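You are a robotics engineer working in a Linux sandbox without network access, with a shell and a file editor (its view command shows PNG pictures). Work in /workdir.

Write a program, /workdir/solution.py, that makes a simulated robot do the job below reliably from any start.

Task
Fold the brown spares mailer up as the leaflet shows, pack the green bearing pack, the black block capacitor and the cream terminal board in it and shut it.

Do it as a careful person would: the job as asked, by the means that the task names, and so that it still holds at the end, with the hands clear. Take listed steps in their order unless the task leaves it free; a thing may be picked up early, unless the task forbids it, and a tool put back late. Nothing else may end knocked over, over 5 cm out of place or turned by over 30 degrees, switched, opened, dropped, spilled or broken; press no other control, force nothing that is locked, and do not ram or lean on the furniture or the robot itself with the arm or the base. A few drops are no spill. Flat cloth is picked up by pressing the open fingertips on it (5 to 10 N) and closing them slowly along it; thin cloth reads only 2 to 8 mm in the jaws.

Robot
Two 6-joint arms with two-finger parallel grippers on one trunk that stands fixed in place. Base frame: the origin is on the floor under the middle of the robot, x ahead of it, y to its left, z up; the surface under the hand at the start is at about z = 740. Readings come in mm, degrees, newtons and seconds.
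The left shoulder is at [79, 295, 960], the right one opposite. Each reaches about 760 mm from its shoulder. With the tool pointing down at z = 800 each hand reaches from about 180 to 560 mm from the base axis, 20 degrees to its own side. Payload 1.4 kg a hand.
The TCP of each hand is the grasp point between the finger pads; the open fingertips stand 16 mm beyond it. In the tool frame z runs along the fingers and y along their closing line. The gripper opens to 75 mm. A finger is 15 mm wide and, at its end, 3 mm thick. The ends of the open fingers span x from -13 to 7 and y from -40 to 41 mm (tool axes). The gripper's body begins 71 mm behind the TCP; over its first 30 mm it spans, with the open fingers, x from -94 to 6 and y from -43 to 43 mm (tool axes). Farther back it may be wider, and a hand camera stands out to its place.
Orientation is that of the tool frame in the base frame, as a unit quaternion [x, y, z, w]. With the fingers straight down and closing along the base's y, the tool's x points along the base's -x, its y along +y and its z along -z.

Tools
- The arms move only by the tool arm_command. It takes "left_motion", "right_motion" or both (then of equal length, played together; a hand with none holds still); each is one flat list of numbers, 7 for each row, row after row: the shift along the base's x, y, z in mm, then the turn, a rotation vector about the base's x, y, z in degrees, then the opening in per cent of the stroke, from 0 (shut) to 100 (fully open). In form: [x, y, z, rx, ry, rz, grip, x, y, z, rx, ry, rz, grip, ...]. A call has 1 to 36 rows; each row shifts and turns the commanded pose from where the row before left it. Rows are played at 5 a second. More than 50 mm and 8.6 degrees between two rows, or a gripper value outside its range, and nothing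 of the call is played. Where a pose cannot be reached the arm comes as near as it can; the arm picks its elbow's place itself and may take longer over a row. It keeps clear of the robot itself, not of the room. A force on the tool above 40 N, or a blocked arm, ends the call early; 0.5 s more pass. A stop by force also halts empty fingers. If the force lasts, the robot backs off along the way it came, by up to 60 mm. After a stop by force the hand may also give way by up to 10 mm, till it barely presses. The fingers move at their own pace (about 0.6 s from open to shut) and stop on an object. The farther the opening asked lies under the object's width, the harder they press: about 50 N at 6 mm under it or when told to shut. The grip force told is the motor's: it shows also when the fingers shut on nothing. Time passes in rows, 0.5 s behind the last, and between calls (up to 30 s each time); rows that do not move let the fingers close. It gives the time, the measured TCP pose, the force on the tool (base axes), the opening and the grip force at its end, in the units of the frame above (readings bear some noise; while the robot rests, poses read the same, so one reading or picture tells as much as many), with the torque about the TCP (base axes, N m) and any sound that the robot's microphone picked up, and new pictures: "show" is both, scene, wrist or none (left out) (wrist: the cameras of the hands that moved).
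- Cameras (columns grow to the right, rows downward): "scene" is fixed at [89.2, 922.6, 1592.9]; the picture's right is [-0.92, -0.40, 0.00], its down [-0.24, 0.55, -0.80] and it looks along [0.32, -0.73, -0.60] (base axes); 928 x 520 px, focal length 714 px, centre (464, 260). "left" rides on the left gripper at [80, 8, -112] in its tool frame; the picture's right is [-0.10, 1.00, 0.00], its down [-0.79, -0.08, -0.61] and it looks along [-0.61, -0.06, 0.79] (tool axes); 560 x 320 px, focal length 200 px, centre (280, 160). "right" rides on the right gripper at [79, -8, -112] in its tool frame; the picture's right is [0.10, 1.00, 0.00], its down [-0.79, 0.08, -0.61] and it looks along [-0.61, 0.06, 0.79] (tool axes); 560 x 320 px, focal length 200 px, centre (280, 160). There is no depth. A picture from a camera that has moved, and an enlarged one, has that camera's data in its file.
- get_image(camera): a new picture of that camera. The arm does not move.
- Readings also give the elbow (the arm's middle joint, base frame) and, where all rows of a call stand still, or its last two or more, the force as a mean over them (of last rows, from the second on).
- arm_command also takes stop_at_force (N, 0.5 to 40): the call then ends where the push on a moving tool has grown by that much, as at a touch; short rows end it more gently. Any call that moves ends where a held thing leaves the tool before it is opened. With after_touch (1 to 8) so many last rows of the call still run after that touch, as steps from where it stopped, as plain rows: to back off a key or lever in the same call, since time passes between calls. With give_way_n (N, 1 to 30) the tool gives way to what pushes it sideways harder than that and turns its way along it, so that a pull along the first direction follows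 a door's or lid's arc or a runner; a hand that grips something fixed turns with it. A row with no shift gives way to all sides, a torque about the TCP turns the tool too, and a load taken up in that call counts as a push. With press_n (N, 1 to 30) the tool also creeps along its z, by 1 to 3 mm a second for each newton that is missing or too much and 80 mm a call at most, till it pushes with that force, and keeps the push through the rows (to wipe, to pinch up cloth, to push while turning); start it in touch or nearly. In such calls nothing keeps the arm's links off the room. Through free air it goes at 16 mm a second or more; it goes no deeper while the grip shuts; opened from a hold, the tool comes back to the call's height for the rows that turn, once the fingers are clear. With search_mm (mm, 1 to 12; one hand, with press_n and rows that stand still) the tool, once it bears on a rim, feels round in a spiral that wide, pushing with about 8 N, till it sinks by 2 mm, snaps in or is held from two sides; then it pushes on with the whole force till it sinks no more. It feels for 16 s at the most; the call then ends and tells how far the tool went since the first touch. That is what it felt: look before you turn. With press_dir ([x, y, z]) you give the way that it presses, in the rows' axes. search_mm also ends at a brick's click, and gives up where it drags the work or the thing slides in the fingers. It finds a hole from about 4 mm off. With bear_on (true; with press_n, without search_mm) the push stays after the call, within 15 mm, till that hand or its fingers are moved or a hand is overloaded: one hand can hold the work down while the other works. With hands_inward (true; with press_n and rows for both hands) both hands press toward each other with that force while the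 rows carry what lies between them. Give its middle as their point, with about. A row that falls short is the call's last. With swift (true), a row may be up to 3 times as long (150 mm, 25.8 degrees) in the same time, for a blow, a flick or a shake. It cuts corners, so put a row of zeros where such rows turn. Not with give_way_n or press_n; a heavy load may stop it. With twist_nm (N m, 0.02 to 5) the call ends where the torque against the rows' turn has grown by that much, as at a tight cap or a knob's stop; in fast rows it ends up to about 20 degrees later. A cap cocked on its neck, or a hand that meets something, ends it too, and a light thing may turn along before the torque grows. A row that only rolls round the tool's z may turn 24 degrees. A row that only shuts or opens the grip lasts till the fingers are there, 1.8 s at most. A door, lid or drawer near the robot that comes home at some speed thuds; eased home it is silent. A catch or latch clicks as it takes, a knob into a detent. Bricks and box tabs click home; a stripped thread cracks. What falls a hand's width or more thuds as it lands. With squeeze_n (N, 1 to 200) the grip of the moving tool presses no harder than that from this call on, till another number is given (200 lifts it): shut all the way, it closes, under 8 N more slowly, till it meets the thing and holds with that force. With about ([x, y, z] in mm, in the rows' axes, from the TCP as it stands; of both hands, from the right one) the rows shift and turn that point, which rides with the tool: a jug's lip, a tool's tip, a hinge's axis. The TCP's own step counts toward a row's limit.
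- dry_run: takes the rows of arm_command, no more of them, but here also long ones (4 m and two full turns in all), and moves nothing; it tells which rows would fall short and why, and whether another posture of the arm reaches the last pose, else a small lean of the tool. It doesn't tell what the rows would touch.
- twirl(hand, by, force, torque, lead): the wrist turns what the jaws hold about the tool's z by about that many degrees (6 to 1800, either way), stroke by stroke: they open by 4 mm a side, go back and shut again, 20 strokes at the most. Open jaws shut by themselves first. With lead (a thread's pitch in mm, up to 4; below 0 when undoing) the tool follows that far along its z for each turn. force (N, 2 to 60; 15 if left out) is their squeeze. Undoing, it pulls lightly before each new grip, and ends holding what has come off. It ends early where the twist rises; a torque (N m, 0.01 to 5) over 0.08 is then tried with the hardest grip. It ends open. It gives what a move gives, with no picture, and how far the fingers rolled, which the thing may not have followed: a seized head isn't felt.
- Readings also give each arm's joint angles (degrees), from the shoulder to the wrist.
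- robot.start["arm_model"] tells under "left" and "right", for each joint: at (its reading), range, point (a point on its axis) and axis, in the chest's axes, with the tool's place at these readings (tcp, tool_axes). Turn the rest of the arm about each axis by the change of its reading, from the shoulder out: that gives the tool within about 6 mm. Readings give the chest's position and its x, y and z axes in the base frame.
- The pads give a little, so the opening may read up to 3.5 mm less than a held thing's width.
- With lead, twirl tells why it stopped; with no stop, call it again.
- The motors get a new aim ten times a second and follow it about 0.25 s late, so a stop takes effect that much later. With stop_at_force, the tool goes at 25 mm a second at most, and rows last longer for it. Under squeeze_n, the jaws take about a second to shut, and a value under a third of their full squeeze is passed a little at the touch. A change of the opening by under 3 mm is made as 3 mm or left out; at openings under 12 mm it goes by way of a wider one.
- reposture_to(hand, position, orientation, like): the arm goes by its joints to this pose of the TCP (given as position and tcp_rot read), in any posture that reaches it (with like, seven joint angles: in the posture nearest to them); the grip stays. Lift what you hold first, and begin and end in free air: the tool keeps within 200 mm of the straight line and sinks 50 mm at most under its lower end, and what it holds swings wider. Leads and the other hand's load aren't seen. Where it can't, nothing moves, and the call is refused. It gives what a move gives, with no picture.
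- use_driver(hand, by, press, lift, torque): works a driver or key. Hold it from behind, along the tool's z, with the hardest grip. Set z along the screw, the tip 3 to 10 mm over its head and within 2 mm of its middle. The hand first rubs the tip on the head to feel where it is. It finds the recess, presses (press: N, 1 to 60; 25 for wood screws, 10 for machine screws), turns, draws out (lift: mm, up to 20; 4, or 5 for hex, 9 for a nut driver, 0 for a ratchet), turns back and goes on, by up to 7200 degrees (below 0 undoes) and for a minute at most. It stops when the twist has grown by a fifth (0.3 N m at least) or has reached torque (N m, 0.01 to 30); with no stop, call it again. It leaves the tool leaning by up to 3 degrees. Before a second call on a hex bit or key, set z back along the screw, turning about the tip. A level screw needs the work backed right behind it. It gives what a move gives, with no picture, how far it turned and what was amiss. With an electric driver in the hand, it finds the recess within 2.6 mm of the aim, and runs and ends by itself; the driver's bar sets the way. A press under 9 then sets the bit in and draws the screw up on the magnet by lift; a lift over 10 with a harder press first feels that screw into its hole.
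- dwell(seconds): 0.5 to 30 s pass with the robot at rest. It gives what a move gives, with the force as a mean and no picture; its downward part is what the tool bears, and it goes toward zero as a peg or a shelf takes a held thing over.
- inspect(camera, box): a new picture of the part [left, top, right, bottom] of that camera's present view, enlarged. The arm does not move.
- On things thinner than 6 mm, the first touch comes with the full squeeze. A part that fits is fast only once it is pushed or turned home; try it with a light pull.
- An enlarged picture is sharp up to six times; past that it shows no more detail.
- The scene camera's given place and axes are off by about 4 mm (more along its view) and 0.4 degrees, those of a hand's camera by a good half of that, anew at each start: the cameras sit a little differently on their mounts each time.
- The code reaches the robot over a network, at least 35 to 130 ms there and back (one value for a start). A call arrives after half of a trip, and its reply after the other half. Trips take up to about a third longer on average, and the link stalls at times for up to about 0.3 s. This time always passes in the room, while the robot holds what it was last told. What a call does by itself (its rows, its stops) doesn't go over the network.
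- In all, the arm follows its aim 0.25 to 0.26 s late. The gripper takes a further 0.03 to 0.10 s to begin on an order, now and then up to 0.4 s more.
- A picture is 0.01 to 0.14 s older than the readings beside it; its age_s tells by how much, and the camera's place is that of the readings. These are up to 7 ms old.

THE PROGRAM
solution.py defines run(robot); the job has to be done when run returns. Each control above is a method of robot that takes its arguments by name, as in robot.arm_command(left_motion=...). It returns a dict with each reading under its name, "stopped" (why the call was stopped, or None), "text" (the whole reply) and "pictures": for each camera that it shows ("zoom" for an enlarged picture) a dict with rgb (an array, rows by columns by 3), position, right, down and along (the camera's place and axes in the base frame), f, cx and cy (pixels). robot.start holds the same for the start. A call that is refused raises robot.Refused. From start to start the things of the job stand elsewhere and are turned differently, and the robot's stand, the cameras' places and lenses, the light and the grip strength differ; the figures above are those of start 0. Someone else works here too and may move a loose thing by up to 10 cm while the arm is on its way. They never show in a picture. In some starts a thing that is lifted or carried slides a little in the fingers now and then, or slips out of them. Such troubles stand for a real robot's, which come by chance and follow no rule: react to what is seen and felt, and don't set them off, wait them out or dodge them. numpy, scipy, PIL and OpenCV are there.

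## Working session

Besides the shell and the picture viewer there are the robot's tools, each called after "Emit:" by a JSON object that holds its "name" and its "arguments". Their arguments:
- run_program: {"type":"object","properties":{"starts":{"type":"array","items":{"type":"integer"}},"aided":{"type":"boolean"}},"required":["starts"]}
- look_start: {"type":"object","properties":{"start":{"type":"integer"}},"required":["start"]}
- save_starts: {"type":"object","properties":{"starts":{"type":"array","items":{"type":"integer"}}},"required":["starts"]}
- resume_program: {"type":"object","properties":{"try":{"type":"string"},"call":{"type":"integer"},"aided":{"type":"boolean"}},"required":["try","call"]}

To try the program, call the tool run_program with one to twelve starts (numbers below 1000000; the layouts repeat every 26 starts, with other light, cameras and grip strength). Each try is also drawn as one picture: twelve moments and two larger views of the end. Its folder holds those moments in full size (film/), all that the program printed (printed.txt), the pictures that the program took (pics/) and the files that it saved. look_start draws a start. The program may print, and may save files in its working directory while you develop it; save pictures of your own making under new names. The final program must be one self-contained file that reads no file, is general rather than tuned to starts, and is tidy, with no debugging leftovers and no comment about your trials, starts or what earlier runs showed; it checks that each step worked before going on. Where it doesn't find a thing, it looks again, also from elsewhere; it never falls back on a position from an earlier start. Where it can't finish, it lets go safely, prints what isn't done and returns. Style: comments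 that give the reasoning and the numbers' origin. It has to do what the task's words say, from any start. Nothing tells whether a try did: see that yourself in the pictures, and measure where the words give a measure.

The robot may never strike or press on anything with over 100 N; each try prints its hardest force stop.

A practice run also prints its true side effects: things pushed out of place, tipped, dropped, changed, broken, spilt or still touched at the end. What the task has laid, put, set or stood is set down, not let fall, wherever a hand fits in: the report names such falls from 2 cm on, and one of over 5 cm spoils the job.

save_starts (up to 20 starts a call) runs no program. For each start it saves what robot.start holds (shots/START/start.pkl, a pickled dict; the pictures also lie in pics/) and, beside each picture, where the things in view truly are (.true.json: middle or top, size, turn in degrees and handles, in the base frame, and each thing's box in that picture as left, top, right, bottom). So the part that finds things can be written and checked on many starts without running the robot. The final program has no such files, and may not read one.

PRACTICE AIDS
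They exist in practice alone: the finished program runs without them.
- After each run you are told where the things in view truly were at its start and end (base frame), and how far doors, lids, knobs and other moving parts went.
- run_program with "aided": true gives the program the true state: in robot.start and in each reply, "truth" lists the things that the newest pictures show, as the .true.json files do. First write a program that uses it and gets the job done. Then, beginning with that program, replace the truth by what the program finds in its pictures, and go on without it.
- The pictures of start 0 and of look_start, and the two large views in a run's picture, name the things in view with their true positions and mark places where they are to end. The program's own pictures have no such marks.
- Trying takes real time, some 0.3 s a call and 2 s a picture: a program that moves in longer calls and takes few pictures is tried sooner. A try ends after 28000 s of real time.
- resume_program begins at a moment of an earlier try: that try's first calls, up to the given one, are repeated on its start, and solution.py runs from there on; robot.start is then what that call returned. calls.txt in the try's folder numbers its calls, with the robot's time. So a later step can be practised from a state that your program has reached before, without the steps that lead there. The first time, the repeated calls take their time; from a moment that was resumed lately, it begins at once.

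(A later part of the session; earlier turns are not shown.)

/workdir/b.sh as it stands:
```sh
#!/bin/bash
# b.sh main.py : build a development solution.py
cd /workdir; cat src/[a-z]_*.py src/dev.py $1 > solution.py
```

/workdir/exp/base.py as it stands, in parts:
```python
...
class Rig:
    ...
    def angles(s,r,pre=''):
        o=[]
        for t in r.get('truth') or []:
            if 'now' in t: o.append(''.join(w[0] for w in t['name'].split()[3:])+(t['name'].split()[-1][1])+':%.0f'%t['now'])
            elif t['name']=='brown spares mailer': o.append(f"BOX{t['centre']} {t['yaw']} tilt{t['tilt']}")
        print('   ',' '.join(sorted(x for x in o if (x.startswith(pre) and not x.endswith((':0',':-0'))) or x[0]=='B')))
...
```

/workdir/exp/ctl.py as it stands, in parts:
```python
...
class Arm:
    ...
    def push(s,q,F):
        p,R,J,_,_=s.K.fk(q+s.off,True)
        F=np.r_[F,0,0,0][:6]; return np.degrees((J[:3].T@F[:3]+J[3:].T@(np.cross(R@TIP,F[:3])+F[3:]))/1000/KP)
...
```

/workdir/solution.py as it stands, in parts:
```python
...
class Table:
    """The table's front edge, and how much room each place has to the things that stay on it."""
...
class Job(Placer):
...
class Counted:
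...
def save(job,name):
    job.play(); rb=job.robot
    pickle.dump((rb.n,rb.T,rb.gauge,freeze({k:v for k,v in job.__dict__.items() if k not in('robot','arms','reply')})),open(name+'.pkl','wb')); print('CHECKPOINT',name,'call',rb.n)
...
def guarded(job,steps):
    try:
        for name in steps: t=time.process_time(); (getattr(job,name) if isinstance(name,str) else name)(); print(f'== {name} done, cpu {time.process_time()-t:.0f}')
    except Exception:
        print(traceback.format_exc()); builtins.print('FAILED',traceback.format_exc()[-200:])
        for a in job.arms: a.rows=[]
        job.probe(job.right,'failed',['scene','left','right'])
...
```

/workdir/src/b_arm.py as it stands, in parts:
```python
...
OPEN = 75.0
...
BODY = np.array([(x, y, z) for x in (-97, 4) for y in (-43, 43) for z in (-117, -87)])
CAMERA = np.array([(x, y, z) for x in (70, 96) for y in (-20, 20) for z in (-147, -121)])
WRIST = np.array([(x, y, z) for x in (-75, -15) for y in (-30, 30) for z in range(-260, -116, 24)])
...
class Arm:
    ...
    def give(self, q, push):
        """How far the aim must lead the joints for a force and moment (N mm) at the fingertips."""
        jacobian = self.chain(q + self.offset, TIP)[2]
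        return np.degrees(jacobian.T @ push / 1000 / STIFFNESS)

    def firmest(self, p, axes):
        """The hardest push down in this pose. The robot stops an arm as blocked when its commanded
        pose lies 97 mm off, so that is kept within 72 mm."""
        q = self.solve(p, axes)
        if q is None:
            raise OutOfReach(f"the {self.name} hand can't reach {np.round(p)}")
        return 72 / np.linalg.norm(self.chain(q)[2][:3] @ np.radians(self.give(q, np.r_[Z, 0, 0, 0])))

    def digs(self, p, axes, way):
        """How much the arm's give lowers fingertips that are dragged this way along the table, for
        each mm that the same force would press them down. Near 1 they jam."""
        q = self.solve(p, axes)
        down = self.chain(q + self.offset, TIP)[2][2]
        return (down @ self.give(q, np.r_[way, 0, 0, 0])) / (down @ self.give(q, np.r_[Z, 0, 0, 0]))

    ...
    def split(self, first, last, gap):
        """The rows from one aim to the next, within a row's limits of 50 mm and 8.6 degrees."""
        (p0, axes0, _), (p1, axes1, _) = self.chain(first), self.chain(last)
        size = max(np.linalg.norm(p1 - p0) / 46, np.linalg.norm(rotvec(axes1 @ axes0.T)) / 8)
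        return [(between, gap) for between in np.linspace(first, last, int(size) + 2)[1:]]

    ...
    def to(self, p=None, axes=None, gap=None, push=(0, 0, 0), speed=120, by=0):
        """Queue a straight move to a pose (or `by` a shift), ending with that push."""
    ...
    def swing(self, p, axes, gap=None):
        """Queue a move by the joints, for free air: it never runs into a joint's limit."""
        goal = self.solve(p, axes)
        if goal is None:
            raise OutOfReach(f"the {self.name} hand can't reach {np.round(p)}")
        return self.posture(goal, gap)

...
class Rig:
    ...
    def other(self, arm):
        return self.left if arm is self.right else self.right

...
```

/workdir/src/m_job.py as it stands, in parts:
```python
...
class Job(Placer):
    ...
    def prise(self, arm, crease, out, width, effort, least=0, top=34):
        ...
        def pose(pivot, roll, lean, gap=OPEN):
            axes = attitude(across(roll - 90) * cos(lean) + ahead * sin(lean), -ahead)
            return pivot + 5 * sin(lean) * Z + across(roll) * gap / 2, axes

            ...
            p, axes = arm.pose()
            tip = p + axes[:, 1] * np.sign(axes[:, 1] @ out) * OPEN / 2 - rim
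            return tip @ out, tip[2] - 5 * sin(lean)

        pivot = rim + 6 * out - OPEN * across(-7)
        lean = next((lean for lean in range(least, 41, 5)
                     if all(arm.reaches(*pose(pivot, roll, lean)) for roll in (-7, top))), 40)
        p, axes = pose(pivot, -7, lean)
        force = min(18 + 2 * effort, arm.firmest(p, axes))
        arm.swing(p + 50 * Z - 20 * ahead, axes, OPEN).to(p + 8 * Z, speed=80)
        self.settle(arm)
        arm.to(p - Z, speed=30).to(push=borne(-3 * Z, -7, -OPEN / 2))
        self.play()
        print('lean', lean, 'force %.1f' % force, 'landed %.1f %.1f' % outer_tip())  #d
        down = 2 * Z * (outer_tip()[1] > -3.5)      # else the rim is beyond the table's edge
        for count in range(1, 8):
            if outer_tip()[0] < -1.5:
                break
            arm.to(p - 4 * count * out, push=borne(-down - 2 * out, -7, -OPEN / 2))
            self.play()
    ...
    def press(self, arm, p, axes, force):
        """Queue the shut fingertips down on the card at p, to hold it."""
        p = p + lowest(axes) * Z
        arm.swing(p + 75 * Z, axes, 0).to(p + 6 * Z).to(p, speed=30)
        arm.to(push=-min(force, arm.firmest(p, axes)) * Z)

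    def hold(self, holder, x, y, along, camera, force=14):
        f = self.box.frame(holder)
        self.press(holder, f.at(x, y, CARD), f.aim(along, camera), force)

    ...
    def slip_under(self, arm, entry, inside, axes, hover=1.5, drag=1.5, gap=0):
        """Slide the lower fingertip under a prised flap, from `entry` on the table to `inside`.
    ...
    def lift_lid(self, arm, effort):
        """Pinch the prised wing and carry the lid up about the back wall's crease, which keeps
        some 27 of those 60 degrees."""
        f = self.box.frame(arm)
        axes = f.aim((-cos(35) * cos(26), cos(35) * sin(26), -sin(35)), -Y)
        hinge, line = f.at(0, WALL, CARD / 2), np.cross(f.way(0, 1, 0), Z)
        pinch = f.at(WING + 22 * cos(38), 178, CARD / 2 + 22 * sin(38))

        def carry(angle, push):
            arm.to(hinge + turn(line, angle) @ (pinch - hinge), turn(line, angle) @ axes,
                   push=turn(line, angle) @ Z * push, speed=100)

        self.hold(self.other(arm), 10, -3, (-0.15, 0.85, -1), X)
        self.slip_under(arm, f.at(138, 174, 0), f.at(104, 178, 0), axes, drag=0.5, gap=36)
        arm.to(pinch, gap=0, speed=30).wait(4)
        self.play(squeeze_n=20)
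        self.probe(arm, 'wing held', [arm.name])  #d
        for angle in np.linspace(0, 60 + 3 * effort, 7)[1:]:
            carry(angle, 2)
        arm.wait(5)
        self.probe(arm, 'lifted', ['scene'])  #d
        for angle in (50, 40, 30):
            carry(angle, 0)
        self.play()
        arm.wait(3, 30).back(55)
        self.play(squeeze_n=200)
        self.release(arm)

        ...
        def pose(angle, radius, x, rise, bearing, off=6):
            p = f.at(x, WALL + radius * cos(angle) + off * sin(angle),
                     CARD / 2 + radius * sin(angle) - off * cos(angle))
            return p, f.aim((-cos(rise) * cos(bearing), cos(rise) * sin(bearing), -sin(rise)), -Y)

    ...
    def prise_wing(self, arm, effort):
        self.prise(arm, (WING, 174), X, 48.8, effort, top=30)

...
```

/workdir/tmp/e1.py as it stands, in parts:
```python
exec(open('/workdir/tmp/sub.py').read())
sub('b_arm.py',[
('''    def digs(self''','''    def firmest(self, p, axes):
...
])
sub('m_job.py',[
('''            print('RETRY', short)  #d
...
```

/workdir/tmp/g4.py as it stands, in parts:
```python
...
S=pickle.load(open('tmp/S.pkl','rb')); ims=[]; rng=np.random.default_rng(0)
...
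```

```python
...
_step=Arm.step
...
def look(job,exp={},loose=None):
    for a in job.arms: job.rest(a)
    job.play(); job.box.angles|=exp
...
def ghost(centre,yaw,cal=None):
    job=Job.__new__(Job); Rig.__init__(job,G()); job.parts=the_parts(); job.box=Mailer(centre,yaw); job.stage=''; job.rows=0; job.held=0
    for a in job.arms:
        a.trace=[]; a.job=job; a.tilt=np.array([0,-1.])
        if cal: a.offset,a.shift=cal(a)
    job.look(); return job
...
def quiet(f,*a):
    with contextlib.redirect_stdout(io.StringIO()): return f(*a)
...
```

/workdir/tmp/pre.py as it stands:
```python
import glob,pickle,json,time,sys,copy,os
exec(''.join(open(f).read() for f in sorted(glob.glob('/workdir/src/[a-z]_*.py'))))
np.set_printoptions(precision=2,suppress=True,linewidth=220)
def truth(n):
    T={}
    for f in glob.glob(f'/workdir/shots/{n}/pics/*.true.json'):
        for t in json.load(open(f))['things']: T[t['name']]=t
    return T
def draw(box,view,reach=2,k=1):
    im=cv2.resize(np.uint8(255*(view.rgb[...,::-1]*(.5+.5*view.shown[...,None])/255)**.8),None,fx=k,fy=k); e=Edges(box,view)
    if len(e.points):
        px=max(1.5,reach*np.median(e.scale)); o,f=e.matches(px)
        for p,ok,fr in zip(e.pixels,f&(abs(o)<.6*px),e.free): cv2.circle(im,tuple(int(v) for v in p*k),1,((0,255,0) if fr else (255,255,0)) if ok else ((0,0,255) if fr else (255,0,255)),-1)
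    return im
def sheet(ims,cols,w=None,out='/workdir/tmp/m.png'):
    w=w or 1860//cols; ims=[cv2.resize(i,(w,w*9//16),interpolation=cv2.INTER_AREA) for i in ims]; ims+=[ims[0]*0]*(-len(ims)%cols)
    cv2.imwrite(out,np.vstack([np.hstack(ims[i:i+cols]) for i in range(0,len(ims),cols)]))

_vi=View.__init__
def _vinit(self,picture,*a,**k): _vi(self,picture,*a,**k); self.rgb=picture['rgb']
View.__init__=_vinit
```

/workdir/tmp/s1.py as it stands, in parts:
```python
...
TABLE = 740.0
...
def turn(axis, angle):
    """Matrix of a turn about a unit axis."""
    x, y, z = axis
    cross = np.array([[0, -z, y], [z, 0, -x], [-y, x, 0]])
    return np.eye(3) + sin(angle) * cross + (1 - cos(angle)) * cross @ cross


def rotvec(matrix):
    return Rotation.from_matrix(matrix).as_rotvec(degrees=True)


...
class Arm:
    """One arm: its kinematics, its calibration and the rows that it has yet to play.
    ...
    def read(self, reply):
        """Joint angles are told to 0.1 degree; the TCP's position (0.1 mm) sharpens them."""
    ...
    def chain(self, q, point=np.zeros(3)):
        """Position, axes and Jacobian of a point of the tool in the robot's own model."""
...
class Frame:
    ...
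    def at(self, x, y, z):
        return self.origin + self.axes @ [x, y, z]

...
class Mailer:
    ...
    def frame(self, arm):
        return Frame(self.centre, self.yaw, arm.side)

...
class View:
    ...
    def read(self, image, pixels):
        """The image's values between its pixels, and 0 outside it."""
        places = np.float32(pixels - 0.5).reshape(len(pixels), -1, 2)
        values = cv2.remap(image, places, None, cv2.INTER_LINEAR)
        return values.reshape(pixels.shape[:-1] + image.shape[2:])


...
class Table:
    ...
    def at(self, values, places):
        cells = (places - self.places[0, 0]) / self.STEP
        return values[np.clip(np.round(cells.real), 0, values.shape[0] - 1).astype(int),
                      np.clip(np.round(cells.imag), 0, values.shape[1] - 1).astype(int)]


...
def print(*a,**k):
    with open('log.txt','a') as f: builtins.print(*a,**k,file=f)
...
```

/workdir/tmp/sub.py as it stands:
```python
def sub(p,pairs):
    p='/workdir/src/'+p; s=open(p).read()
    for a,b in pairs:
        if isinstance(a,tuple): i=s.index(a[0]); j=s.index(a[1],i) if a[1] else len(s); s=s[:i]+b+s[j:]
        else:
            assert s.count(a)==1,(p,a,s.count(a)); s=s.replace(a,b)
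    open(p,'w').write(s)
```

```bash
cd /workdir; cat > tmp/g8.py <<'EOF'
exec(open('/workdir/tmp/ghost.py').read())
Arm.firmest=lambda *a:16
def step(a,q,push):
    _step(a,q,push); a.trace.append((np.linalg.norm(push[:3]),a.chain(a.aim)[0]-a.chain(a.wanted)[0],a.aim-a.wanted,np.linalg.norm(rotvec(a.chain(a.aim)[1]@a.chain(a.wanted)[1].T)),len(a.rows)))
Arm.step=step
for cx,cy,yaw,name,r in ((351,8,-87,'left','ok'),(361,-6,-90,'right','ok'),(395,-10,-87,'left','ok?'),(395,-10,-87,'right','B6'),(412,-6,-90,'left','B6'),(400,2,-93,'right','B4')):
    j=ghost((cx,cy),yaw); a=getattr(j,name); a.trace=[]; b=io.StringIO()
    with contextlib.redirect_stdout(b): j.prise_wing(a,0)
    print(cx,name,r,b.getvalue()[:8])
    i=next(i for i,t in enumerate(a.trace) if t[0]>15.9)
    for t in a.trace[i-1:i+2]+[a.trace[i+6]]: print('    F%.0f'%t[0],t[1],'%.0f'%np.linalg.norm(t[1]),t[2],'%.0f'%t[3],t[4])
j=ghost((412,0),-90)
for al,cam,x,y in(((-.7,.16,-1),X,25,16),((-.15,.85,-1),X,10,-3),((-.3,.55,-1),-Y,28,-8)):
    j.hold(j.left,x,y,al,cam); t=j.left.trace[-1]; print('    F%.0f'%t[0],t[1],'%.0f'%np.linalg.norm(t[1]),t[2],'%.0f'%t[3],t[4]); j.look()
EOF
OMP_NUM_THREADS=1 timeout 500 python3 tmp/g8.py; grep -h "blocked" runs/0*/log.txt runs/0*/printed.txt 2>/dev/null | cut -c1-150 | sort | uniq -c | sort -rn | head; grep -l blocked runs/0*/log.txt runs/0*/printed.txt
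```

```text
351 left ok lean 20 
    F13 [-51.57  25.89 -53.9 ] 79 [ 0.45  5.74  1.87  5.19  2.37 -0.01] 13 4
    F16 [-63.61  33.01 -63.19] 96 [ 0.45  6.81  2.48  6.29  2.89 -0.26] 16 5
    F16 [-61.13  31.62 -62.39] 93 [ 0.45  6.85  2.47  5.81  2.26 -0.15] 15 1
    F16 [-39.05   7.59 -66.4 ] 77 [ 0.45  6.85  2.05  0.33 -3.69  1.48] 9 6
361 right ok lean 25 
    F13 [-59.15 -30.45 -59.64] 89 [ 0.45  5.91  2.03  6.69  1.93 -1.76] 15 5
    F16 [-73.02 -38.42 -69.66] 108 [ 0.45  7.01  2.68  8.12  2.35 -2.06] 18 6
    F16 [-70.62 -37.29 -68.61] 105 [ 0.45  7.05  2.68  7.68  1.71 -1.99] 18 1
    F16 [-49.17 -13.37 -70.92] 87 [ 0.45  7.03  2.29  2.54 -4.39  1.23] 12 6
395 left ok? lean 35 
    F13 [-73.63  34.97 -72.53] 109 [ 0.45  6.2   2.32  9.54  0.64 -2.04] 19 5
    F16 [-91.36  44.28 -84.31] 132 [ 0.45  7.37  3.03 11.65  0.74 -2.43] 23 6
    F16 [-88.54  43.4  -82.84] 129 [ 0.45  7.4   3.03 11.16  0.15 -2.44] 22 1
    F16 [-63.24  21.72 -81.44] 105 [ 0.45  7.37  2.65  5.77 -5.58 -0.82] 17 6
395 right B6 lean 30 
    F13 [-68.04 -32.49 -70.79] 103 [ 0.45  6.24  2.26  8.17  1.71 -1.9 ] 17 5
    F16 [-84.18 -41.1  -82.6 ] 125 [ 0.45  7.43  2.97  9.94  2.07 -2.25] 21 6
    F16 [-81.98 -40.38 -81.46] 122 [ 0.45  7.45  2.97  9.59  1.44 -2.22] 21 1
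    F16 [-61.01 -20.41 -81.52] 104 [ 0.45  7.43  2.64  5.23 -4.72 -0.6 ] 16 6
412 left B6 lean 35 
    F13 [-75.12  35.08 -77.77] 114 [ 0.45  6.39  2.41  9.62  0.97 -2.04] 19 5
    F16 [-93.21  44.46 -90.54] 137 [ 0.45  7.61  3.15 11.73  1.15 -2.43] 23 6
    F16 [-90.63  43.76 -89.17] 134 [ 0.45  7.64  3.15 11.32  0.56 -2.44] 23 1
    F16 [-66.6   23.52 -87.74] 113 [ 0.45  7.6   2.81  6.56 -5.28 -0.82] 18 6
400 right B4 lean 35 
    F13 [-74.35 -33.86 -72.95] 110 [ 0.45  6.21  2.32  9.56  0.73 -2.03] 19 5
    F16 [-92.25 -42.9  -84.81] 132 [ 0.45  7.39  3.04 11.67  0.85 -2.42] 23 6
    F16 [-89.5  -42.13 -83.36] 129 [ 0.45  7.42  3.04 11.21  0.26 -2.44] 23 1
    F16 [-64.34 -21.29 -81.92] 106 [ 0.45  7.38  2.67  5.97 -5.52 -0.82] 17 6
    F14 [-61.6   42.51 -59.56] 96 [ 0.45  5.56  3.56  6.34  2.44 -0.25] 16 18
    F14 [-54.14  40.49 -64.31] 93 [ 0.45  5.38  3.28  6.32 -6.65  1.47] 16 18
    F14 [-62.55  49.87 -57.39] 98 [ 0.45  5.37  3.55  7.57  1.93 -0.25] 17 18
      4 TROUBLE Stopped('stopped in row 7 (right hand): the arm was blocked (hand on something outside); the commanded pose is now the measured one')
      3 TROUBLE Stopped('stopped in row 6 (right hand): the arm was blocked (hand on something outside); the commanded pose is now the measured one')
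      2 TROUBLE Stopped('stopped in row 7 (left hand): the arm was blocked (hand on something outside); the commanded pose is now the measured one')
      2 TROUBLE Stopped('stopped in row 6 (left hand): the arm was blocked (hand on something outside); the commanded pose is now the measured one')
      2 <run_path>.Stopped: stopped in row 7 (right hand): the arm was blocked (hand on something outside); the commanded pose is now the measured one
      1 TROUBLE Stopped('stopped in row 4 (right hand): the arm was blocked (hand on something outside); the commanded pose is now the measured one')
      1 <run_path>.Stopped: stopped in row 4 (right hand): the arm was blocked (hand on something outside); the commanded pose is now the measured one
      1   !! 99 stopped in row 6 (left hand): the arm was blocked (hand on something outside); the commanded pose is now the measured one
      1   !! 83 stopped in row 4 (right hand): the arm was blocked (hand on something outside); the commanded pose is now the measured one
      1   !! 80 stopped in row 7 (right hand): the arm was blocked (hand on something outside); the commanded pose is now the measured one
runs/054_start5/log.txt
runs/055_start0/log.txt
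runs/055_start11/log.txt
runs/055_start3/log.txt
runs/055_start5/log.txt
runs/028_start18/printed.txt
runs/029_start18/printed.txt
runs/032_start18/printed.txt
runs/054_start5/printed.txt
```

```bash
cd /workdir; python3 - <<'EOF'
exec(open('/workdir/tmp/sub.py').read())
sub('b_arm.py',[
(('    def firmest(','    def digs('),'''    def firmest(self):
        """The hardest push down in the posture last queued. Where the joints trail their aims by
        13 degrees in all, the robot stops the arm as blocked; a quarter less is safe."""
        return 9.8 / np.linalg.norm(self.give(self.wanted, np.r_[Z, 0, 0, 0]))

'''),])
sub('m_job.py',[
('''        force = min(18 + 2 * effort, arm.firmest(p, axes))
        arm.swing(p + 50 * Z - 20 * ahead, axes, OPEN).to(p + 8 * Z, speed=80)
''','''        arm.swing(p + 50 * Z - 20 * ahead, axes, OPEN).to(p + 8 * Z, speed=80)
        force = min(18 + 2 * effort, arm.firmest())
'''),
('arm.firmest(p, axes)) * Z)','arm.firmest()) * Z)'),
('''turn(line, angle) @ axes,
''','''turn(line, 0.85 * angle) @ axes,
'''),
('60 + 3 * effort, 7)','60 + 2 * effort, 7)'),
('''        self.hold(self.other(arm), 10, -3, (-0.15, 0.85, -1), X)
        self.slip_under(arm, f.at(138''','''        self.hold(self.other(arm), 10, -3, (-0.4, 0.3, -1), X)
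        self.slip_under(arm, f.at(138'''),
])
EOF
cat > tmp/g7.py <<'EOF'
exec(open('/workdir/tmp/ghost.py').read())
for cx,cy,yaw in ((340,-30,-86),(340,0,-90),(340,25,-94),(360,-30,-94),(380,-25,-90),(412,15,-94),(415,-25,-86)):
    j=ghost((cx,cy),yaw); a=min(j.arms,key=lambda arm: np.linalg.norm(j.box.frame(arm).at(100, 174, 0) - arm.points[0])); out=[]
    for fn,eff in((j.lift_lid,0),(j.lift_lid,3),(j.crease_back,0)):
        for b in j.arms: b.trace=[]; b.worst=0
        j.box.angles['back wall']=26
        try: quiet(fn,a,eff)
        except Stuck as e: out.append(repr(e)); j.look(); continue
        low=min((a.pose(q)[0]+np.vstack([BODY,CAMERA,WRIST])@a.pose(q)[1].T)[:,2].min() for _,q,g in a.trace)-TABLE
        out.append(f'low {low:.0f} worst {a.worst:.1f} {j.other(a).worst:.1f}'); j.look()
    b=io.StringIO()
    with contextlib.redirect_stdout(b): j.prise_wing(a,0)
    f=j.box.frame(a); j.look()
    print(cx,cy,a.name,out,b.getvalue().split('landed')[0])
EOF
OMP_NUM_THREADS=1 timeout 500 python3 tmp/g7.py
```

```text
340 -30 right ['low 30 worst 1.3 0.0', 'low 30 worst 5.1 0.0', 'low 13 worst 0.0 0.0'] lean 20 force 18.0 
340 0 left ['low 30 worst 2.8 0.0', 'low 30 worst 6.5 0.0', 'low 13 worst 0.0 0.0'] lean 20 force 18.0 
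340 25 right ['low 30 worst 4.0 0.0', 'low 30 worst 7.7 0.0', 'low 12 worst 0.0 0.0'] lean 25 force 16.6 
360 -30 right ['low 30 worst 2.7 0.0', 'low 30 worst 6.5 0.0', 'low 13 worst 0.0 0.0'] lean 20 force 18.0 
380 -25 right ['low 30 worst 0.0 0.0', 'low 30 worst 3.8 0.0', 'low 13 worst 0.0 0.0'] lean 25 force 16.1 
412 15 right ['low 30 worst 0.0 0.0', 'low 30 worst 2.6 0.0', 'low 13 worst 0.0 0.0'] lean 35 force 12.3 
415 -25 left ['low 30 worst 0.0 0.0', 'low 30 worst 2.3 0.0', 'low 13 worst 0.0 0.0'] lean 40 force 11.1 
```

```bash
cd /workdir; cat > t/a.py <<'EOF'
def run(robot):
    job=Job(Counted(robot))
    guarded(job,['set_out',lambda:save(job,'placed'),'walls','sides','pack',lambda:save(job,'packed'),'flaps','shut'])
EOF
cat > tmp/g6.py <<'EOF'
exec(open('/workdir/tmp/g4.py').read().split('for n in eval')[0])
_play=Job.play
def play2(job,**k): _play(job,**k); job.clicks+=1
Job.play=play2
for cx,cy,yaw in ((382,-5,-90),(402,15,-94),(347,-25,-86)):
    j=ghost((cx,cy),yaw); j.log=[]; t=time.time()
    T=truth(0)
    for p,c,y in zip(j.parts,((485,325),(570,325),(335,-360)),(10,40,100)): p.centre,p.yaw=np.array(c,float),y
    j.table=Table(S[0]*2,j.box,j.parts)
    _tow=Job.tow
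    def tow(a): _tow(j,a); j.box.centre[0]=412
    j.tow=tow
    for s in ('walls','sides','pack','flaps','shut'):
        if s=='pack': j.box.angles['lid']=-12
        if s=='flaps': j.held=0
        for a in j.arms: a.worst=0
        buf=io.StringIO()
        with contextlib.redirect_stdout(buf): getattr(j,s)()
        print(s,j.rows,[round(a.worst,1) for a in j.arms],[l[:24] for l in buf.getvalue().split('\n') if 'TROUB' in l or 'RETRY' in l or l.startswith('lean')],j.log)
    print(time.time()-t)
EOF
OMP_NUM_THREADS=1 timeout 500 python3 tmp/g6.py; ./b.sh t/a.py; python3 -c "compile(open('solution.py').read(),'s','exec')"
```

```text
walls 504 [np.float64(0.0), np.float64(0.0)] ['lean 0 force 18.0 landed', 'lean 30 force 14.0 lande'] []
sides 1237 [np.float64(0.0), np.float64(0.0)] ['lean 20 force 18.0 lande', 'lean 20 force 18.0 lande'] []
pack 1476 [np.float64(0.0), np.float64(0.0)] [] ['b20', 'g20', 'c20']
flaps 1722 [np.float64(0.0), np.float64(0.0)] [] ['b20', 'g20', 'c20']
shut 1788 [0, np.float64(0.0)] [] ['b20', 'g20', 'c20']
11.282850742340088
walls 511 [np.float64(0.0), np.float64(0.0)] ['lean 5 force 18.0 landed', 'lean 35 force 12.4 lande'] []
sides 1241 [np.float64(0.0), np.float64(0.0)] ['lean 20 force 18.0 lande', 'lean 20 force 18.0 lande'] []
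pack 1480 [np.float64(0.0), np.float64(0.0)] [] ['b20', 'g20', 'c20']
flaps 1723 [np.float64(0.0), np.float64(0.0)] [] ['b20', 'g20', 'c20']
shut 1789 [0, np.float64(0.0)] [] ['b20', 'g20', 'c20']
9.204312324523926
walls 517 [np.float64(3.5), np.float64(0.0)] ['lean 0 force 18.0 landed', 'lean 25 force 16.5 lande'] []
sides 1253 [np.float64(0.0), np.float64(0.0)] ['lean 20 force 18.0 lande', 'lean 20 force 18.0 lande'] []
pack 1493 [np.float64(0.0), np.float64(0.0)] [] ['b20', 'g20', 'c20']
flaps 1736 [np.float64(0.0), np.float64(0.0)] [] ['b20', 'g20', 'c20']
shut 1802 [0, np.float64(0.0)] [] ['b20', 'g20', 'c20']
9.406554937362671
```

Emit:
{"name": "run_program", "arguments": {"starts": [18,11,5,0,1,2,4,6,8,12,15,22], "aided": true}}

```text
start 18: the program ran to its end; ended at 725 s after 330 calls; force stops 1, the hardest at 40 N; side effects: none; picture: runs/056_start18/film.png
truly, at the start (base frame, mm): brown spares mailer middle [469.0, -72.0, 741.0], turned -87.0 degrees; green bearing pack middle [523.0, 262.0, 749.0], turned -70.0 degrees; brown spares mailer inside top [473.0, -72.0, 743.0], turned -87.0 degrees; black block capacitor middle [696.0, 104.0, 750.0], turned 13.0 degrees; cream terminal board middle [407.0, -386.0, 751.0], turned -152.0 degrees; brown spares mailer right front ear middle [391.0, -186.0, 741.0], turned to -0.0 degrees (shut 90.0, open 0.0); brown spares mailer front wall middle [384.0, -76.0, 741.0], turned to 0.0 degrees (shut 90.0, open 0.0); brown spares mailer right outer wall middle [475.0, -189.0, 741.0], turned to -0.0 degrees (shut 90.0, open 0.0); brown spares mailer left front ear middle [380.0, 33.0, 741.0], turned to -0.0 degrees (shut 90.0, open 0.0); brown spares mailer right wall top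 middle [477.0, -222.0, 741.0], turned to 0.0 degrees (shut 90.0, open 0.0); brown spares mailer right inner wall middle [478.0, -254.0, 741.0], turned to 0.0 degrees (shut 90.0, open 0.0); brown spares mailer left outer wall middle [463.0, 45.0, 741.0], turned to -0.0 degrees (shut 90.0, open 0.0); brown spares mailer right back ear middle [559.0, -178.0, 741.0], turned to 0.0 degrees (shut 90.0, open 0.0); brown spares mailer back wall middle [555.0, -68.0, 741.0], turned to -0.0 degrees (shut 90.0, open 0.0); brown spares mailer left wall top middle [462.0, 78.0, 741.0], turned to 0.0 degrees (shut 90.0, open 0.0); brown spares mailer left inner wall middle [460.0, 109.0, 741.0], turned to 0.0 degrees (shut 90.0, open 0.0)
truly, at the end (base frame, mm): brown spares mailer middle [432.0, -7.0, 741.0], turned -96.0 degrees; green bearing pack middle [552.0, 324.0, 749.0], turned 2.0 degrees; brown spares mailer inside top [436.0, -7.0, 743.0], turned -96.0 degrees; black block capacitor middle [478.0, 339.0, 750.0], turned 15.0 degrees; cream terminal board middle [407.0, -386.0, 751.0], turned -152.0 degrees; brown spares mailer right lid wing middle [508.0, -113.0, 848.0], turned to -1.3 degrees (shut 90.0, open 0.0); brown spares mailer left lid wing middle [520.0, 82.0, 851.0], turned to 17.7 degrees (shut 90.0, open 0.0); brown spares mailer tuck flap middle [556.0, -19.0, 917.0], turned to -1.1 degrees (shut 90.0, open 0.0); brown spares mailer right wall top middle [423.0, -92.0, 800.0], turned to 80.6 degrees (shut 90.0, open 0.0); brown spares mailer left wall top middle [440.0, 78.0, 800.0], turned to 80.6 degrees (shut 90.0, open 0.0); brown spares mailer lid middle [516.0, -15.0, 847.0], turned to -28.4 degrees (shut 90.0, open 0.0); brown spares mailer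 right outer wall middle [423.0, -95.0, 771.0], turned to 89.6 degrees (shut 90.0, open 0.0); brown spares mailer right inner wall middle [424.0, -88.0, 772.0], turned to 98.6 degrees (shut 90.0, open 0.0); brown spares mailer left outer wall middle [440.0, 81.0, 771.0], turned to 89.6 degrees (shut 90.0, open 0.0); brown spares mailer left inner wall middle [440.0, 74.0, 772.0], turned to 98.6 degrees (shut 90.0, open 0.0); brown spares mailer left front ear middle [408.0, 81.0, 770.0], turned to 89.5 degrees (shut 90.0, open 0.0)
truly, parts that move: brown spares mailer right front ear turns from 90 (shut) to 0 (open) degrees: -0 at the start, -25.4 to 154 on the way, 89.5 at the end; brown spares mailer front wall turns from 90 (shut) to 0 (open) degrees: 0 at the start, -0.1 to 145.5 on the way, 88.9 at the end; brown spares mailer right outer wall turns from 90 (shut) to 0 (open) degrees: -0 at the start, -0.2 to 90.5 on the way, 89.6 at the end; brown spares mailer left front ear turns from 90 (shut) to 0 (open) degrees: -0 at the start, -25.4 to 155 on the way, 89.5 at the end; brown spares mailer right wall top turns from 90 (shut) to 0 (open) degrees: 0 at the start, 0 to 99.2 on the way, 80.6 at the end; brown spares mailer right inner wall turns from 90 (shut) to 0 (open) degrees: 0 at the start, -0.3 to 105.8 on the way, 98.6 at the end; brown spares mailer left outer wall turns from 90 (shut) to 0 (open) degrees: -0 at the start, -0.1 to 90.4 on the way, 89.6 at the end; brown spares mailer right back ear turns from 90 (shut) to 0 (open) degrees: 0 at the start, -8.4 to 148 on the way, 89.5 at the end
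FAILED )
    ~~~~~~~~~^^^^^^^^^^^^^^^^^^^^^^^^^^^^^^^^^^^^^^^^^^^^
  File "solution.py", line 1137, in look
    raise Stuck("the mailer was lost from sight")
<run_path>.Stuck: the mailer was lost from sight

start 11: the program ran to its end; ended at 888 s after 465 calls; force stops 0; side effects: sp box on the floor; sp bearing on the floor; sp capacitor on the floor; picture: runs/056_start11/film.png
truly, at the start (base frame, mm): brown spares mailer middle [435.0, 146.0, 741.0], turned -99.0 degrees; green bearing pack middle [474.0, 382.0, 749.0], turned 94.0 degrees; brown spares mailer inside top [439.0, 145.0, 743.0], turned -99.0 degrees; black block capacitor middle [624.0, 225.0, 753.0], turned 132.0 degrees; cream terminal board middle [526.0, -251.0, 751.0], turned -37.0 degrees; brown spares mailer right front ear middle [335.0, 51.0, 742.0], turned to -0.0 degrees (shut 90.0, open 0.0); brown spares mailer right inner wall middle [407.0, -34.0, 741.0], turned to 0.0 degrees (shut 90.0, open 0.0); brown spares mailer right wall top middle [412.0, -2.0, 741.0], turned to -0.0 degrees (shut 90.0, open 0.0); brown spares mailer left front ear middle [369.0, 268.0, 742.0], turned to 0.0 degrees (shut 90.0, open 0.0); brown spares mailer right outer wall middle [417.0, 30.0, 741.0], turned to -0.0 degrees (shut 90.0, open 0.0); brown spares mailer left outer wall middle [454.0, 262.0, 742.0], turned to 0.0 degrees (shut 90.0, open 0.0); brown spares mailer left wall top middle [459.0, 294.0, 742.0], turned to -0.0 degrees (shut 90.0, open 0.0); brown spares mailer front wall middle [351.0, 159.0, 742.0], turned to -0.0 degrees (shut 90.0, open 0.0); brown spares mailer left inner wall middle [464.0, 325.0, 742.0], turned to -0.0 degrees (shut 90.0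, open 0.0); brown spares mailer right back ear middle [501.0, 24.0, 741.0], turned to 0.0 degrees (shut 90.0, open 0.0); brown spares mailer left back ear middle [536.0, 241.0, 742.0], turned to 0.0 degrees (shut 90.0, open 0.0)
truly, at the end (base frame, mm): curved phase paper middle [502.0, -510.0, 770.0], turned 0.0 degrees; curved phase paper middle [542.0, -510.0, 770.0], turned 0.0 degrees; curved phase paper middle [582.0, -510.0, 770.0], turned 0.0 degrees; phase paper holder middle [560.0, -510.0, 752.0], turned 0.0 degrees; curved phase paper middle [622.0, -510.0, 770.0], turned 0.0 degrees
truly, parts that move: brown spares mailer right front ear turns from 90 (shut) to 0 (open) degrees: -0 at the start, -13.2 to 150.5 on the way, 89.5 at the end; brown spares mailer right inner wall turns from 90 (shut) to 0 (open) degrees: 0 at the start, -0.4 to 105.1 on the way, 97.8 at the end; brown spares mailer right wall top turns from 90 (shut) to 0 (open) degrees: -0 at the start, -0.2 to 98.4 on the way, 81.4 at the end; brown spares mailer left front ear turns from 90 (shut) to 0 (open) degrees: 0 at the start, -13.2 to 151.4 on the way, 89.5 at the end; brown spares mailer right outer wall turns from 90 (shut) to 0 (open) degrees: -0 at the start, -0.1 to 90.5 on the way, 89.6 at the end; brown spares mailer left outer wall turns from 90 (shut) to 0 (open) degrees: 0 at the start, -0.1 to 90.5 on the way, 89.6 at the end; brown spares mailer left wall top turns from 90 (shut) to 0 (open) degrees: -0 at the start, -0.2 to 93.7 on the way, 79.2 at the end; brown spares mailer front wall turns from 90 (shut) to 0 (open) degrees: -0 at the start, -0 to 141.2 on the way, 89.7 at the end
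FAILED   self.look(expected, loose)
    ~~~~~~~~~^^^^^^^^^^^^^^^^^
  File "solution.py", line 1137, in look
    raise Stuck("the mailer was lost from sight")
<run_path>.Stuck: the mailer was lost from sight

start 5: the program ran to its end; ended at 850 s after 423 calls; force stops 0; side effects: none; picture: runs/056_start5/film.png
truly, at the start (base frame, mm): brown spares mailer middle [412.0, 86.0, 742.0], turned -84.0 degrees; green bearing pack middle [565.0, 330.0, 749.0], turned -128.0 degrees; brown spares mailer inside top [416.0, 87.0, 743.0], turned -84.0 degrees; black block capacitor middle [476.0, 472.0, 750.0], turned -70.0 degrees; cream terminal board middle [504.0, -232.0, 751.0], turned 81.0 degrees; brown spares mailer right front ear middle [340.0, -32.0, 742.0], turned to -0.0 degrees (shut 90.0, open 0.0); brown spares mailer front wall middle [327.0, 78.0, 742.0], turned to -0.0 degrees (shut 90.0, open 0.0); brown spares mailer left inner wall middle [393.0, 267.0, 742.0], turned to -0.0 degrees (shut 90.0, open 0.0); brown spares mailer left front ear middle [317.0, 187.0, 742.0], turned to -0.0 degrees (shut 90.0, open 0.0); brown spares mailer left wall top middle [396.0, 235.0, 742.0], turned to -0.0 degrees (shut 90.0, open 0.0); brown spares mailer right outer wall middle [424.0, -30.0, 742.0], turned to -0.0 degrees (shut 90.0, open 0.0); brown spares mailer left outer wall middle [400.0, 203.0, 742.0], turned to -0.0 degrees (shut 90.0, open 0.0); brown spares mailer right wall top middle [428.0, -63.0, 742.0], turned to -0.0 degrees (shut 90.0, open 0.0); brown spares mailer right inner wall middle [431.0, -94.0, 742.0], turned to -0.0 degrees (shut 90.0, open 0.0); brown spares mailer left back ear middle [484.0, 204.0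, 742.0], turned to -0.0 degrees (shut 90.0, open 0.0); brown spares mailer right back ear middle [507.0, -14.0, 742.0], turned to -0.0 degrees (shut 90.0, open 0.0)
truly, at the end (base frame, mm): brown spares mailer middle [392.0, -2.0, 741.0], turned -86.0 degrees; green bearing pack middle [389.0, -6.0, 752.0], turned -175.0 degrees; brown spares mailer inside top [396.0, -2.0, 743.0], turned -86.0 degrees; black block capacitor middle [385.0, 42.0, 753.0], turned -175.0 degrees; cream terminal board middle [392.0, -50.0, 754.0], turned -176.0 degrees; brown spares mailer right wall top middle [399.0, -87.0, 800.0], turned to 81.3 degrees (shut 90.0, open 0.0); brown spares mailer left wall top middle [386.0, 83.0, 800.0], turned to 81.8 degrees (shut 90.0, open 0.0); brown spares mailer right outer wall middle [399.0, -91.0, 771.0], turned to 89.6 degrees (shut 90.0, open 0.0); brown spares mailer right lid wing middle [399.0, -78.0, 776.0], turned to 93.8 degrees (shut 90.0, open 0.0); brown spares mailer left outer wall middle [386.0, 86.0, 771.0], turned to 89.6 degrees (shut 90.0, open 0.0); brown spares mailer right inner wall middle [399.0, -83.0, 772.0], turned to 97.9 degrees (shut 90.0, open 0.0); brown spares mailer left lid wing middle [387.0, 73.0, 776.0], turned to 93.3 degrees (shut 90.0, open 0.0); brown spares mailer left inner wall middle [386.0, 79.0, 772.0], turned to 97.4 degrees (shut 90.0, open 0.0); brown spares mailer lid middle [393.0, -2.0, 797.0], turned to 91.2 degrees (shut 90.0, open 0.0); brown spares mailer front wall middle [336.0, -7.0, 770.0], turned to 89.2 degrees (shut 90.0, open 0.0); brown spares mailer tuck flap middle [339.0, -6.0, 769.0], turned to 88.3 degrees (shut 90.0, open 0.0)
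truly, parts that move: brown spares mailer right front ear turns from 90 (shut) to 0 (open) degrees: -0 at the start, -20.5 to 151.9 on the way, 89.5 at the end; brown spares mailer front wall turns from 90 (shut) to 0 (open) degrees: -0 at the start, -0 to 143.7 on the way, 89.2 at the end; brown spares mailer left inner wall turns from 90 (shut) to 0 (open) degrees: -0 at the start, -0.2 to 108.9 on the way, 97.4 at the end; brown spares mailer left front ear turns from 90 (shut) to 0 (open) degrees: -0 at the start, -20.5 to 153 on the way, 89.5 at the end; brown spares mailer left wall top turns from 90 (shut) to 0 (open) degrees: -0 at the start, -0 to 98.4 on the way, 81.8 at the end; brown spares mailer right outer wall turns from 90 (shut) to 0 (open) degrees: -0 at the start, -0.1 to 90.4 on the way, 89.6 at the end; brown spares mailer left outer wall turns from 90 (shut) to 0 (open) degrees: -0 at the start, -0.1 to 90.4 on the way, 89.6 at the end; brown spares mailer right wall top turns from 90 (shut) to 0 (open) degrees: -0 at the start, -0 to 99.1 on the way, 81.3 at the end

start 0: the program ran to its end; ended at 975 s after 494 calls; force stops 0; side effects: none; picture: runs/056_start0/film.png
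truly, at the start (base frame, mm): brown spares mailer middle [395.0, -4.0, 742.0], turned -66.0 degrees; green bearing pack middle [532.0, 241.0, 749.0], turned 15.0 degrees; brown spares mailer inside top [399.0, -2.0, 743.0], turned -66.0 degrees; black block capacitor middle [444.0, 214.0, 750.0], turned 22.0 degrees; cream terminal board middle [334.0, -248.0, 751.0], turned -71.0 degrees; brown spares mailer left inner wall middle [322.0, 162.0, 742.0], turned to -0.0 degrees (shut 90.0, open 0.0); brown spares mailer front wall middle [317.0, -38.0, 742.0], turned to -0.0 degrees (shut 90.0, open 0.0); brown spares mailer right front ear middle [362.0, -138.0, 742.0], turned to -0.0 degrees (shut 90.0, open 0.0); brown spares mailer left wall top middle [334.0, 133.0, 742.0], turned to -0.0 degrees (shut 90.0, open 0.0); brown spares mailer left outer wall middle [347.0, 104.0, 742.0], turned to -0.0 degrees (shut 90.0, open 0.0); brown spares mailer left back ear middle [428.0, 131.0, 742.0], turned to -0.0 degrees (shut 90.0, open 0.0); brown spares mailer right outer wall middle [443.0, -111.0, 742.0], turned to -0.0 degrees (shut 90.0, open 0.0); brown spares mailer right wall top middle [456.0, -141.0, 742.0], turned to -0.0 degrees (shut 90.0, open 0.0); brown spares mailer left front ear middle [274.0, 63.0, 742.0], turned to -0.0 degrees (shut 90.0, open 0.0); brown spares mailer right inner wall middle [468.0, -170.0, 742.0], turned to -0.0 degrees (shut 90.0, open 0.0); brown spares mailer left lid wing middle [511.0, 155.0, 742.0], turned to -0.0 degrees (shut 90.0, open 0.0)
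truly, at the end (base frame, mm): brown spares mailer middle [361.0, -13.0, 741.0], turned -83.0 degrees; green bearing pack middle [361.0, -22.0, 752.0], turned -84.0 degrees; brown spares mailer inside top [365.0, -13.0, 743.0], turned -83.0 degrees; black block capacitor middle [356.0, 25.0, 753.0], turned -174.0 degrees; cream terminal board middle [369.0, -65.0, 754.0], turned 6.0 degrees; brown spares mailer right wall top middle [371.0, -98.0, 800.0], turned to 83.3 degrees (shut 90.0, open 0.0); brown spares mailer left wall top middle [352.0, 71.0, 800.0], turned to 82.0 degrees (shut 90.0, open 0.0); brown spares mailer right outer wall middle [372.0, -101.0, 771.0], turned to 89.6 degrees (shut 90.0, open 0.0); brown spares mailer right inner wall middle [371.0, -94.0, 772.0], turned to 95.9 degrees (shut 90.0, open 0.0); brown spares mailer left outer wall middle [351.0, 75.0, 771.0], turned to 89.6 degrees (shut 90.0, open 0.0); brown spares mailer left lid wing middle [353.0, 62.0, 776.0], turned to 93.0 degrees (shut 90.0, open 0.0); brown spares mailer left inner wall middle [352.0, 67.0, 772.0], turned to 97.2 degrees (shut 90.0, open 0.0); brown spares mailer lid middle [362.0, -13.0, 797.0], turned to 91.1 degrees (shut 90.0, open 0.0); brown spares mailer front wall middle [305.0, -20.0, 770.0], turned to 89.1 degrees (shut 90.0, open 0.0); brown spares mailer tuck flap middle [308.0, -20.0, 769.0], turned to 88.5 degrees (shut 90.0, open 0.0); brown spares mailer back wall middle [417.0, -7.0, 771.0], turned to 91.3 degrees (shut 90.0, open 0.0)
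truly, parts that move: brown spares mailer left inner wall turns from 90 (shut) to 0 (open) degrees: -0 at the start, -0 to 103.9 on the way, 97.2 at the end; brown spares mailer front wall turns from 90 (shut) to 0 (open) degrees: -0 at the start, -0 to 147.3 on the way, 89.1 at the end; brown spares mailer right front ear turns from 90 (shut) to 0 (open) degrees: -0 at the start, -29.4 to 152.9 on the way, 89.5 at the end; brown spares mailer left wall top turns from 90 (shut) to 0 (open) degrees: -0 at the start, -0.2 to 99.2 on the way, 82 at the end; brown spares mailer left outer wall turns from 90 (shut) to 0 (open) degrees: -0 at the start, -0.1 to 90.4 on the way, 89.6 at the end; brown spares mailer left back ear turns from 90 (shut) to 0 (open) degrees: -0 at the start, -3.4 to 150 on the way, 89.5 at the end; brown spares mailer right outer wall turns from 90 (shut) to 0 (open) degrees: -0 at the start, -0.1 to 90.4 on the way, 89.6 at the end; brown spares mailer right wall top turns from 90 (shut) to 0 (open) degrees: -0 at the start, -0.2 to 99 on the way, 83.3 at the end

start 1: the program ran to its end; ended at 695 s after 325 calls; force stops 0; side effects: none; picture: runs/056_start1/film.png
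truly, at the start (base frame, mm): brown spares mailer middle [431.0, -9.0, 742.0], turned -158.0 degrees; green bearing pack middle [389.0, 268.0, 749.0], turned -34.0 degrees; brown spares mailer inside top [433.0, -13.0, 743.0], turned -158.0 degrees; black block capacitor middle [547.0, 202.0, 750.0], turned 5.0 degrees; cream terminal board middle [363.0, -365.0, 751.0], turned 88.0 degrees; brown spares mailer right back ear middle [362.0, -128.0, 742.0], turned to -0.0 degrees (shut 90.0, open 0.0); brown spares mailer right inner wall middle [263.0, -78.0, 742.0], turned to -0.0 degrees (shut 90.0, open 0.0); brown spares mailer right wall top middle [293.0, -66.0, 742.0], turned to -0.0 degrees (shut 90.0, open 0.0); brown spares mailer right outer wall middle [323.0, -54.0, 742.0], turned to -0.0 degrees (shut 90.0, open 0.0); brown spares mailer right front ear middle [298.0, 27.0, 742.0], turned to -0.0 degrees (shut 90.0, open 0.0); brown spares mailer front wall middle [399.0, 70.0, 742.0], turned to -0.0 degrees (shut 90.0, open 0.0); brown spares mailer right lid wing middle [405.0, -204.0, 742.0], turned to -0.0 degrees (shut 90.0, open 0.0); brown spares mailer back wall middle [464.0, -88.0, 742.0], turned to -0.1 degrees (shut 90.0, open 0.0); brown spares mailer left front ear middle [501.0, 111.0, 742.0], turned to -0.0 degrees (shut 90.0, open 0.0); brown spares mailer lid middle [496.0, -166.0, 742.0], turned to -0.0 degrees (shut 90.0, open 0.0); brown spares mailer left outer wall middle [540.0, 36.0, 742.0], turned to -0.0 degrees (shut 90.0, open 0.0)
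truly, at the end (base frame, mm): brown spares mailer middle [441.0, 40.0, 741.0], turned -77.0 degrees; green bearing pack middle [374.0, 358.0, 749.0], turned 8.0 degrees; brown spares mailer inside top [445.0, 41.0, 743.0], turned -77.0 degrees; black block capacitor middle [546.0, 338.0, 750.0], turned 3.0 degrees; cream terminal board middle [363.0, -365.0, 751.0], turned 88.0 degrees; brown spares mailer left inner wall middle [423.0, 118.0, 823.0], turned to 27.4 degrees (shut 90.0, open 0.0); brown spares mailer left wall top middle [417.0, 140.0, 801.0], turned to 36.7 degrees (shut 90.0, open 0.0); brown spares mailer left front ear middle [385.0, 112.0, 774.0], turned to 94.3 degrees (shut 90.0, open 0.0); brown spares mailer left outer wall middle [419.0, 133.0, 770.0], turned to 74.1 degrees (shut 90.0, open 0.0); brown spares mailer left back ear middle [481.0, 137.0, 778.0], turned to 88.7 degrees (shut 90.0, open 0.0); brown spares mailer right front ear middle [425.0, -54.0, 774.0], turned to 83.7 degrees (shut 90.0, open 0.0); brown spares mailer left lid wing middle [555.0, 167.0, 819.0], turned to 19.5 degrees (shut 90.0, open 0.0); brown spares mailer front wall middle [381.0, 25.0, 770.0], turned to 77.8 degrees (shut 90.0, open 0.0); brown spares mailer right inner wall middle [484.0, -137.0, 746.0], turned to 7.8 degrees (shut 90.0, open 0.0); brown spares mailer right wall top middle [476.0, -106.0, 742.0], turned to 0.1 degrees (shut 90.0, open 0.0); brown spares mailer right outer wall middle [469.0, -75.0, 742.0], turned to 0.1 degrees (shut 90.0, open 0.0)
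truly, parts that move: brown spares mailer right back ear turns from 90 (shut) to 0 (open) degrees: -0 at the start, -3.8 to 146 on the way, 84.9 at the end; brown spares mailer right inner wall turns from 90 (shut) to 0 (open) degrees: -0 at the start, -0.2 to 7.8 on the way, 7.8 at the end; brown spares mailer right wall top turns from 90 (shut) to 0 (open) degrees: -0 at the start, -0 to 0.5 on the way, 0.1 at the end; brown spares mailer right outer wall turns from 90 (shut) to 0 (open) degrees: -0 at the start, -0.1 to 0.5 on the way, 0.1 at the end; brown spares mailer right front ear turns from 90 (shut) to 0 (open) degrees: -0 at the start, -12.3 to 149.2 on the way, 83.7 at the end; brown spares mailer front wall turns from 90 (shut) to 0 (open) degrees: -0 at the start, -0 to 140.7 on the way, 77.8 at the end; brown spares mailer right lid wing turns from 90 (shut) to 0 (open) degrees: -0 at the start, -0.2 to 0.1 on the way, -0.2 at the end; brown spares mailer back wall turns from 90 (shut) to 0 (open) degrees: -0.1 at the start, -0.1 to 136.5 on the way, 41.4 at the end
FAILED eft, True)
    ~~~~~~~~~~~~~~~^^^^^^^^^^^^^^^^^
  File "solution.py", line 1948, in latch_side
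    raise Stuck(f"the {side}side wall did not latch")
<run_path>.Stuck: the left side wall did not latch

start 2: the program ran to its end; ended at 186 s after 73 calls; force stops 1, the hardest at 40 N; side effects: none; picture: runs/056_start2/film.png
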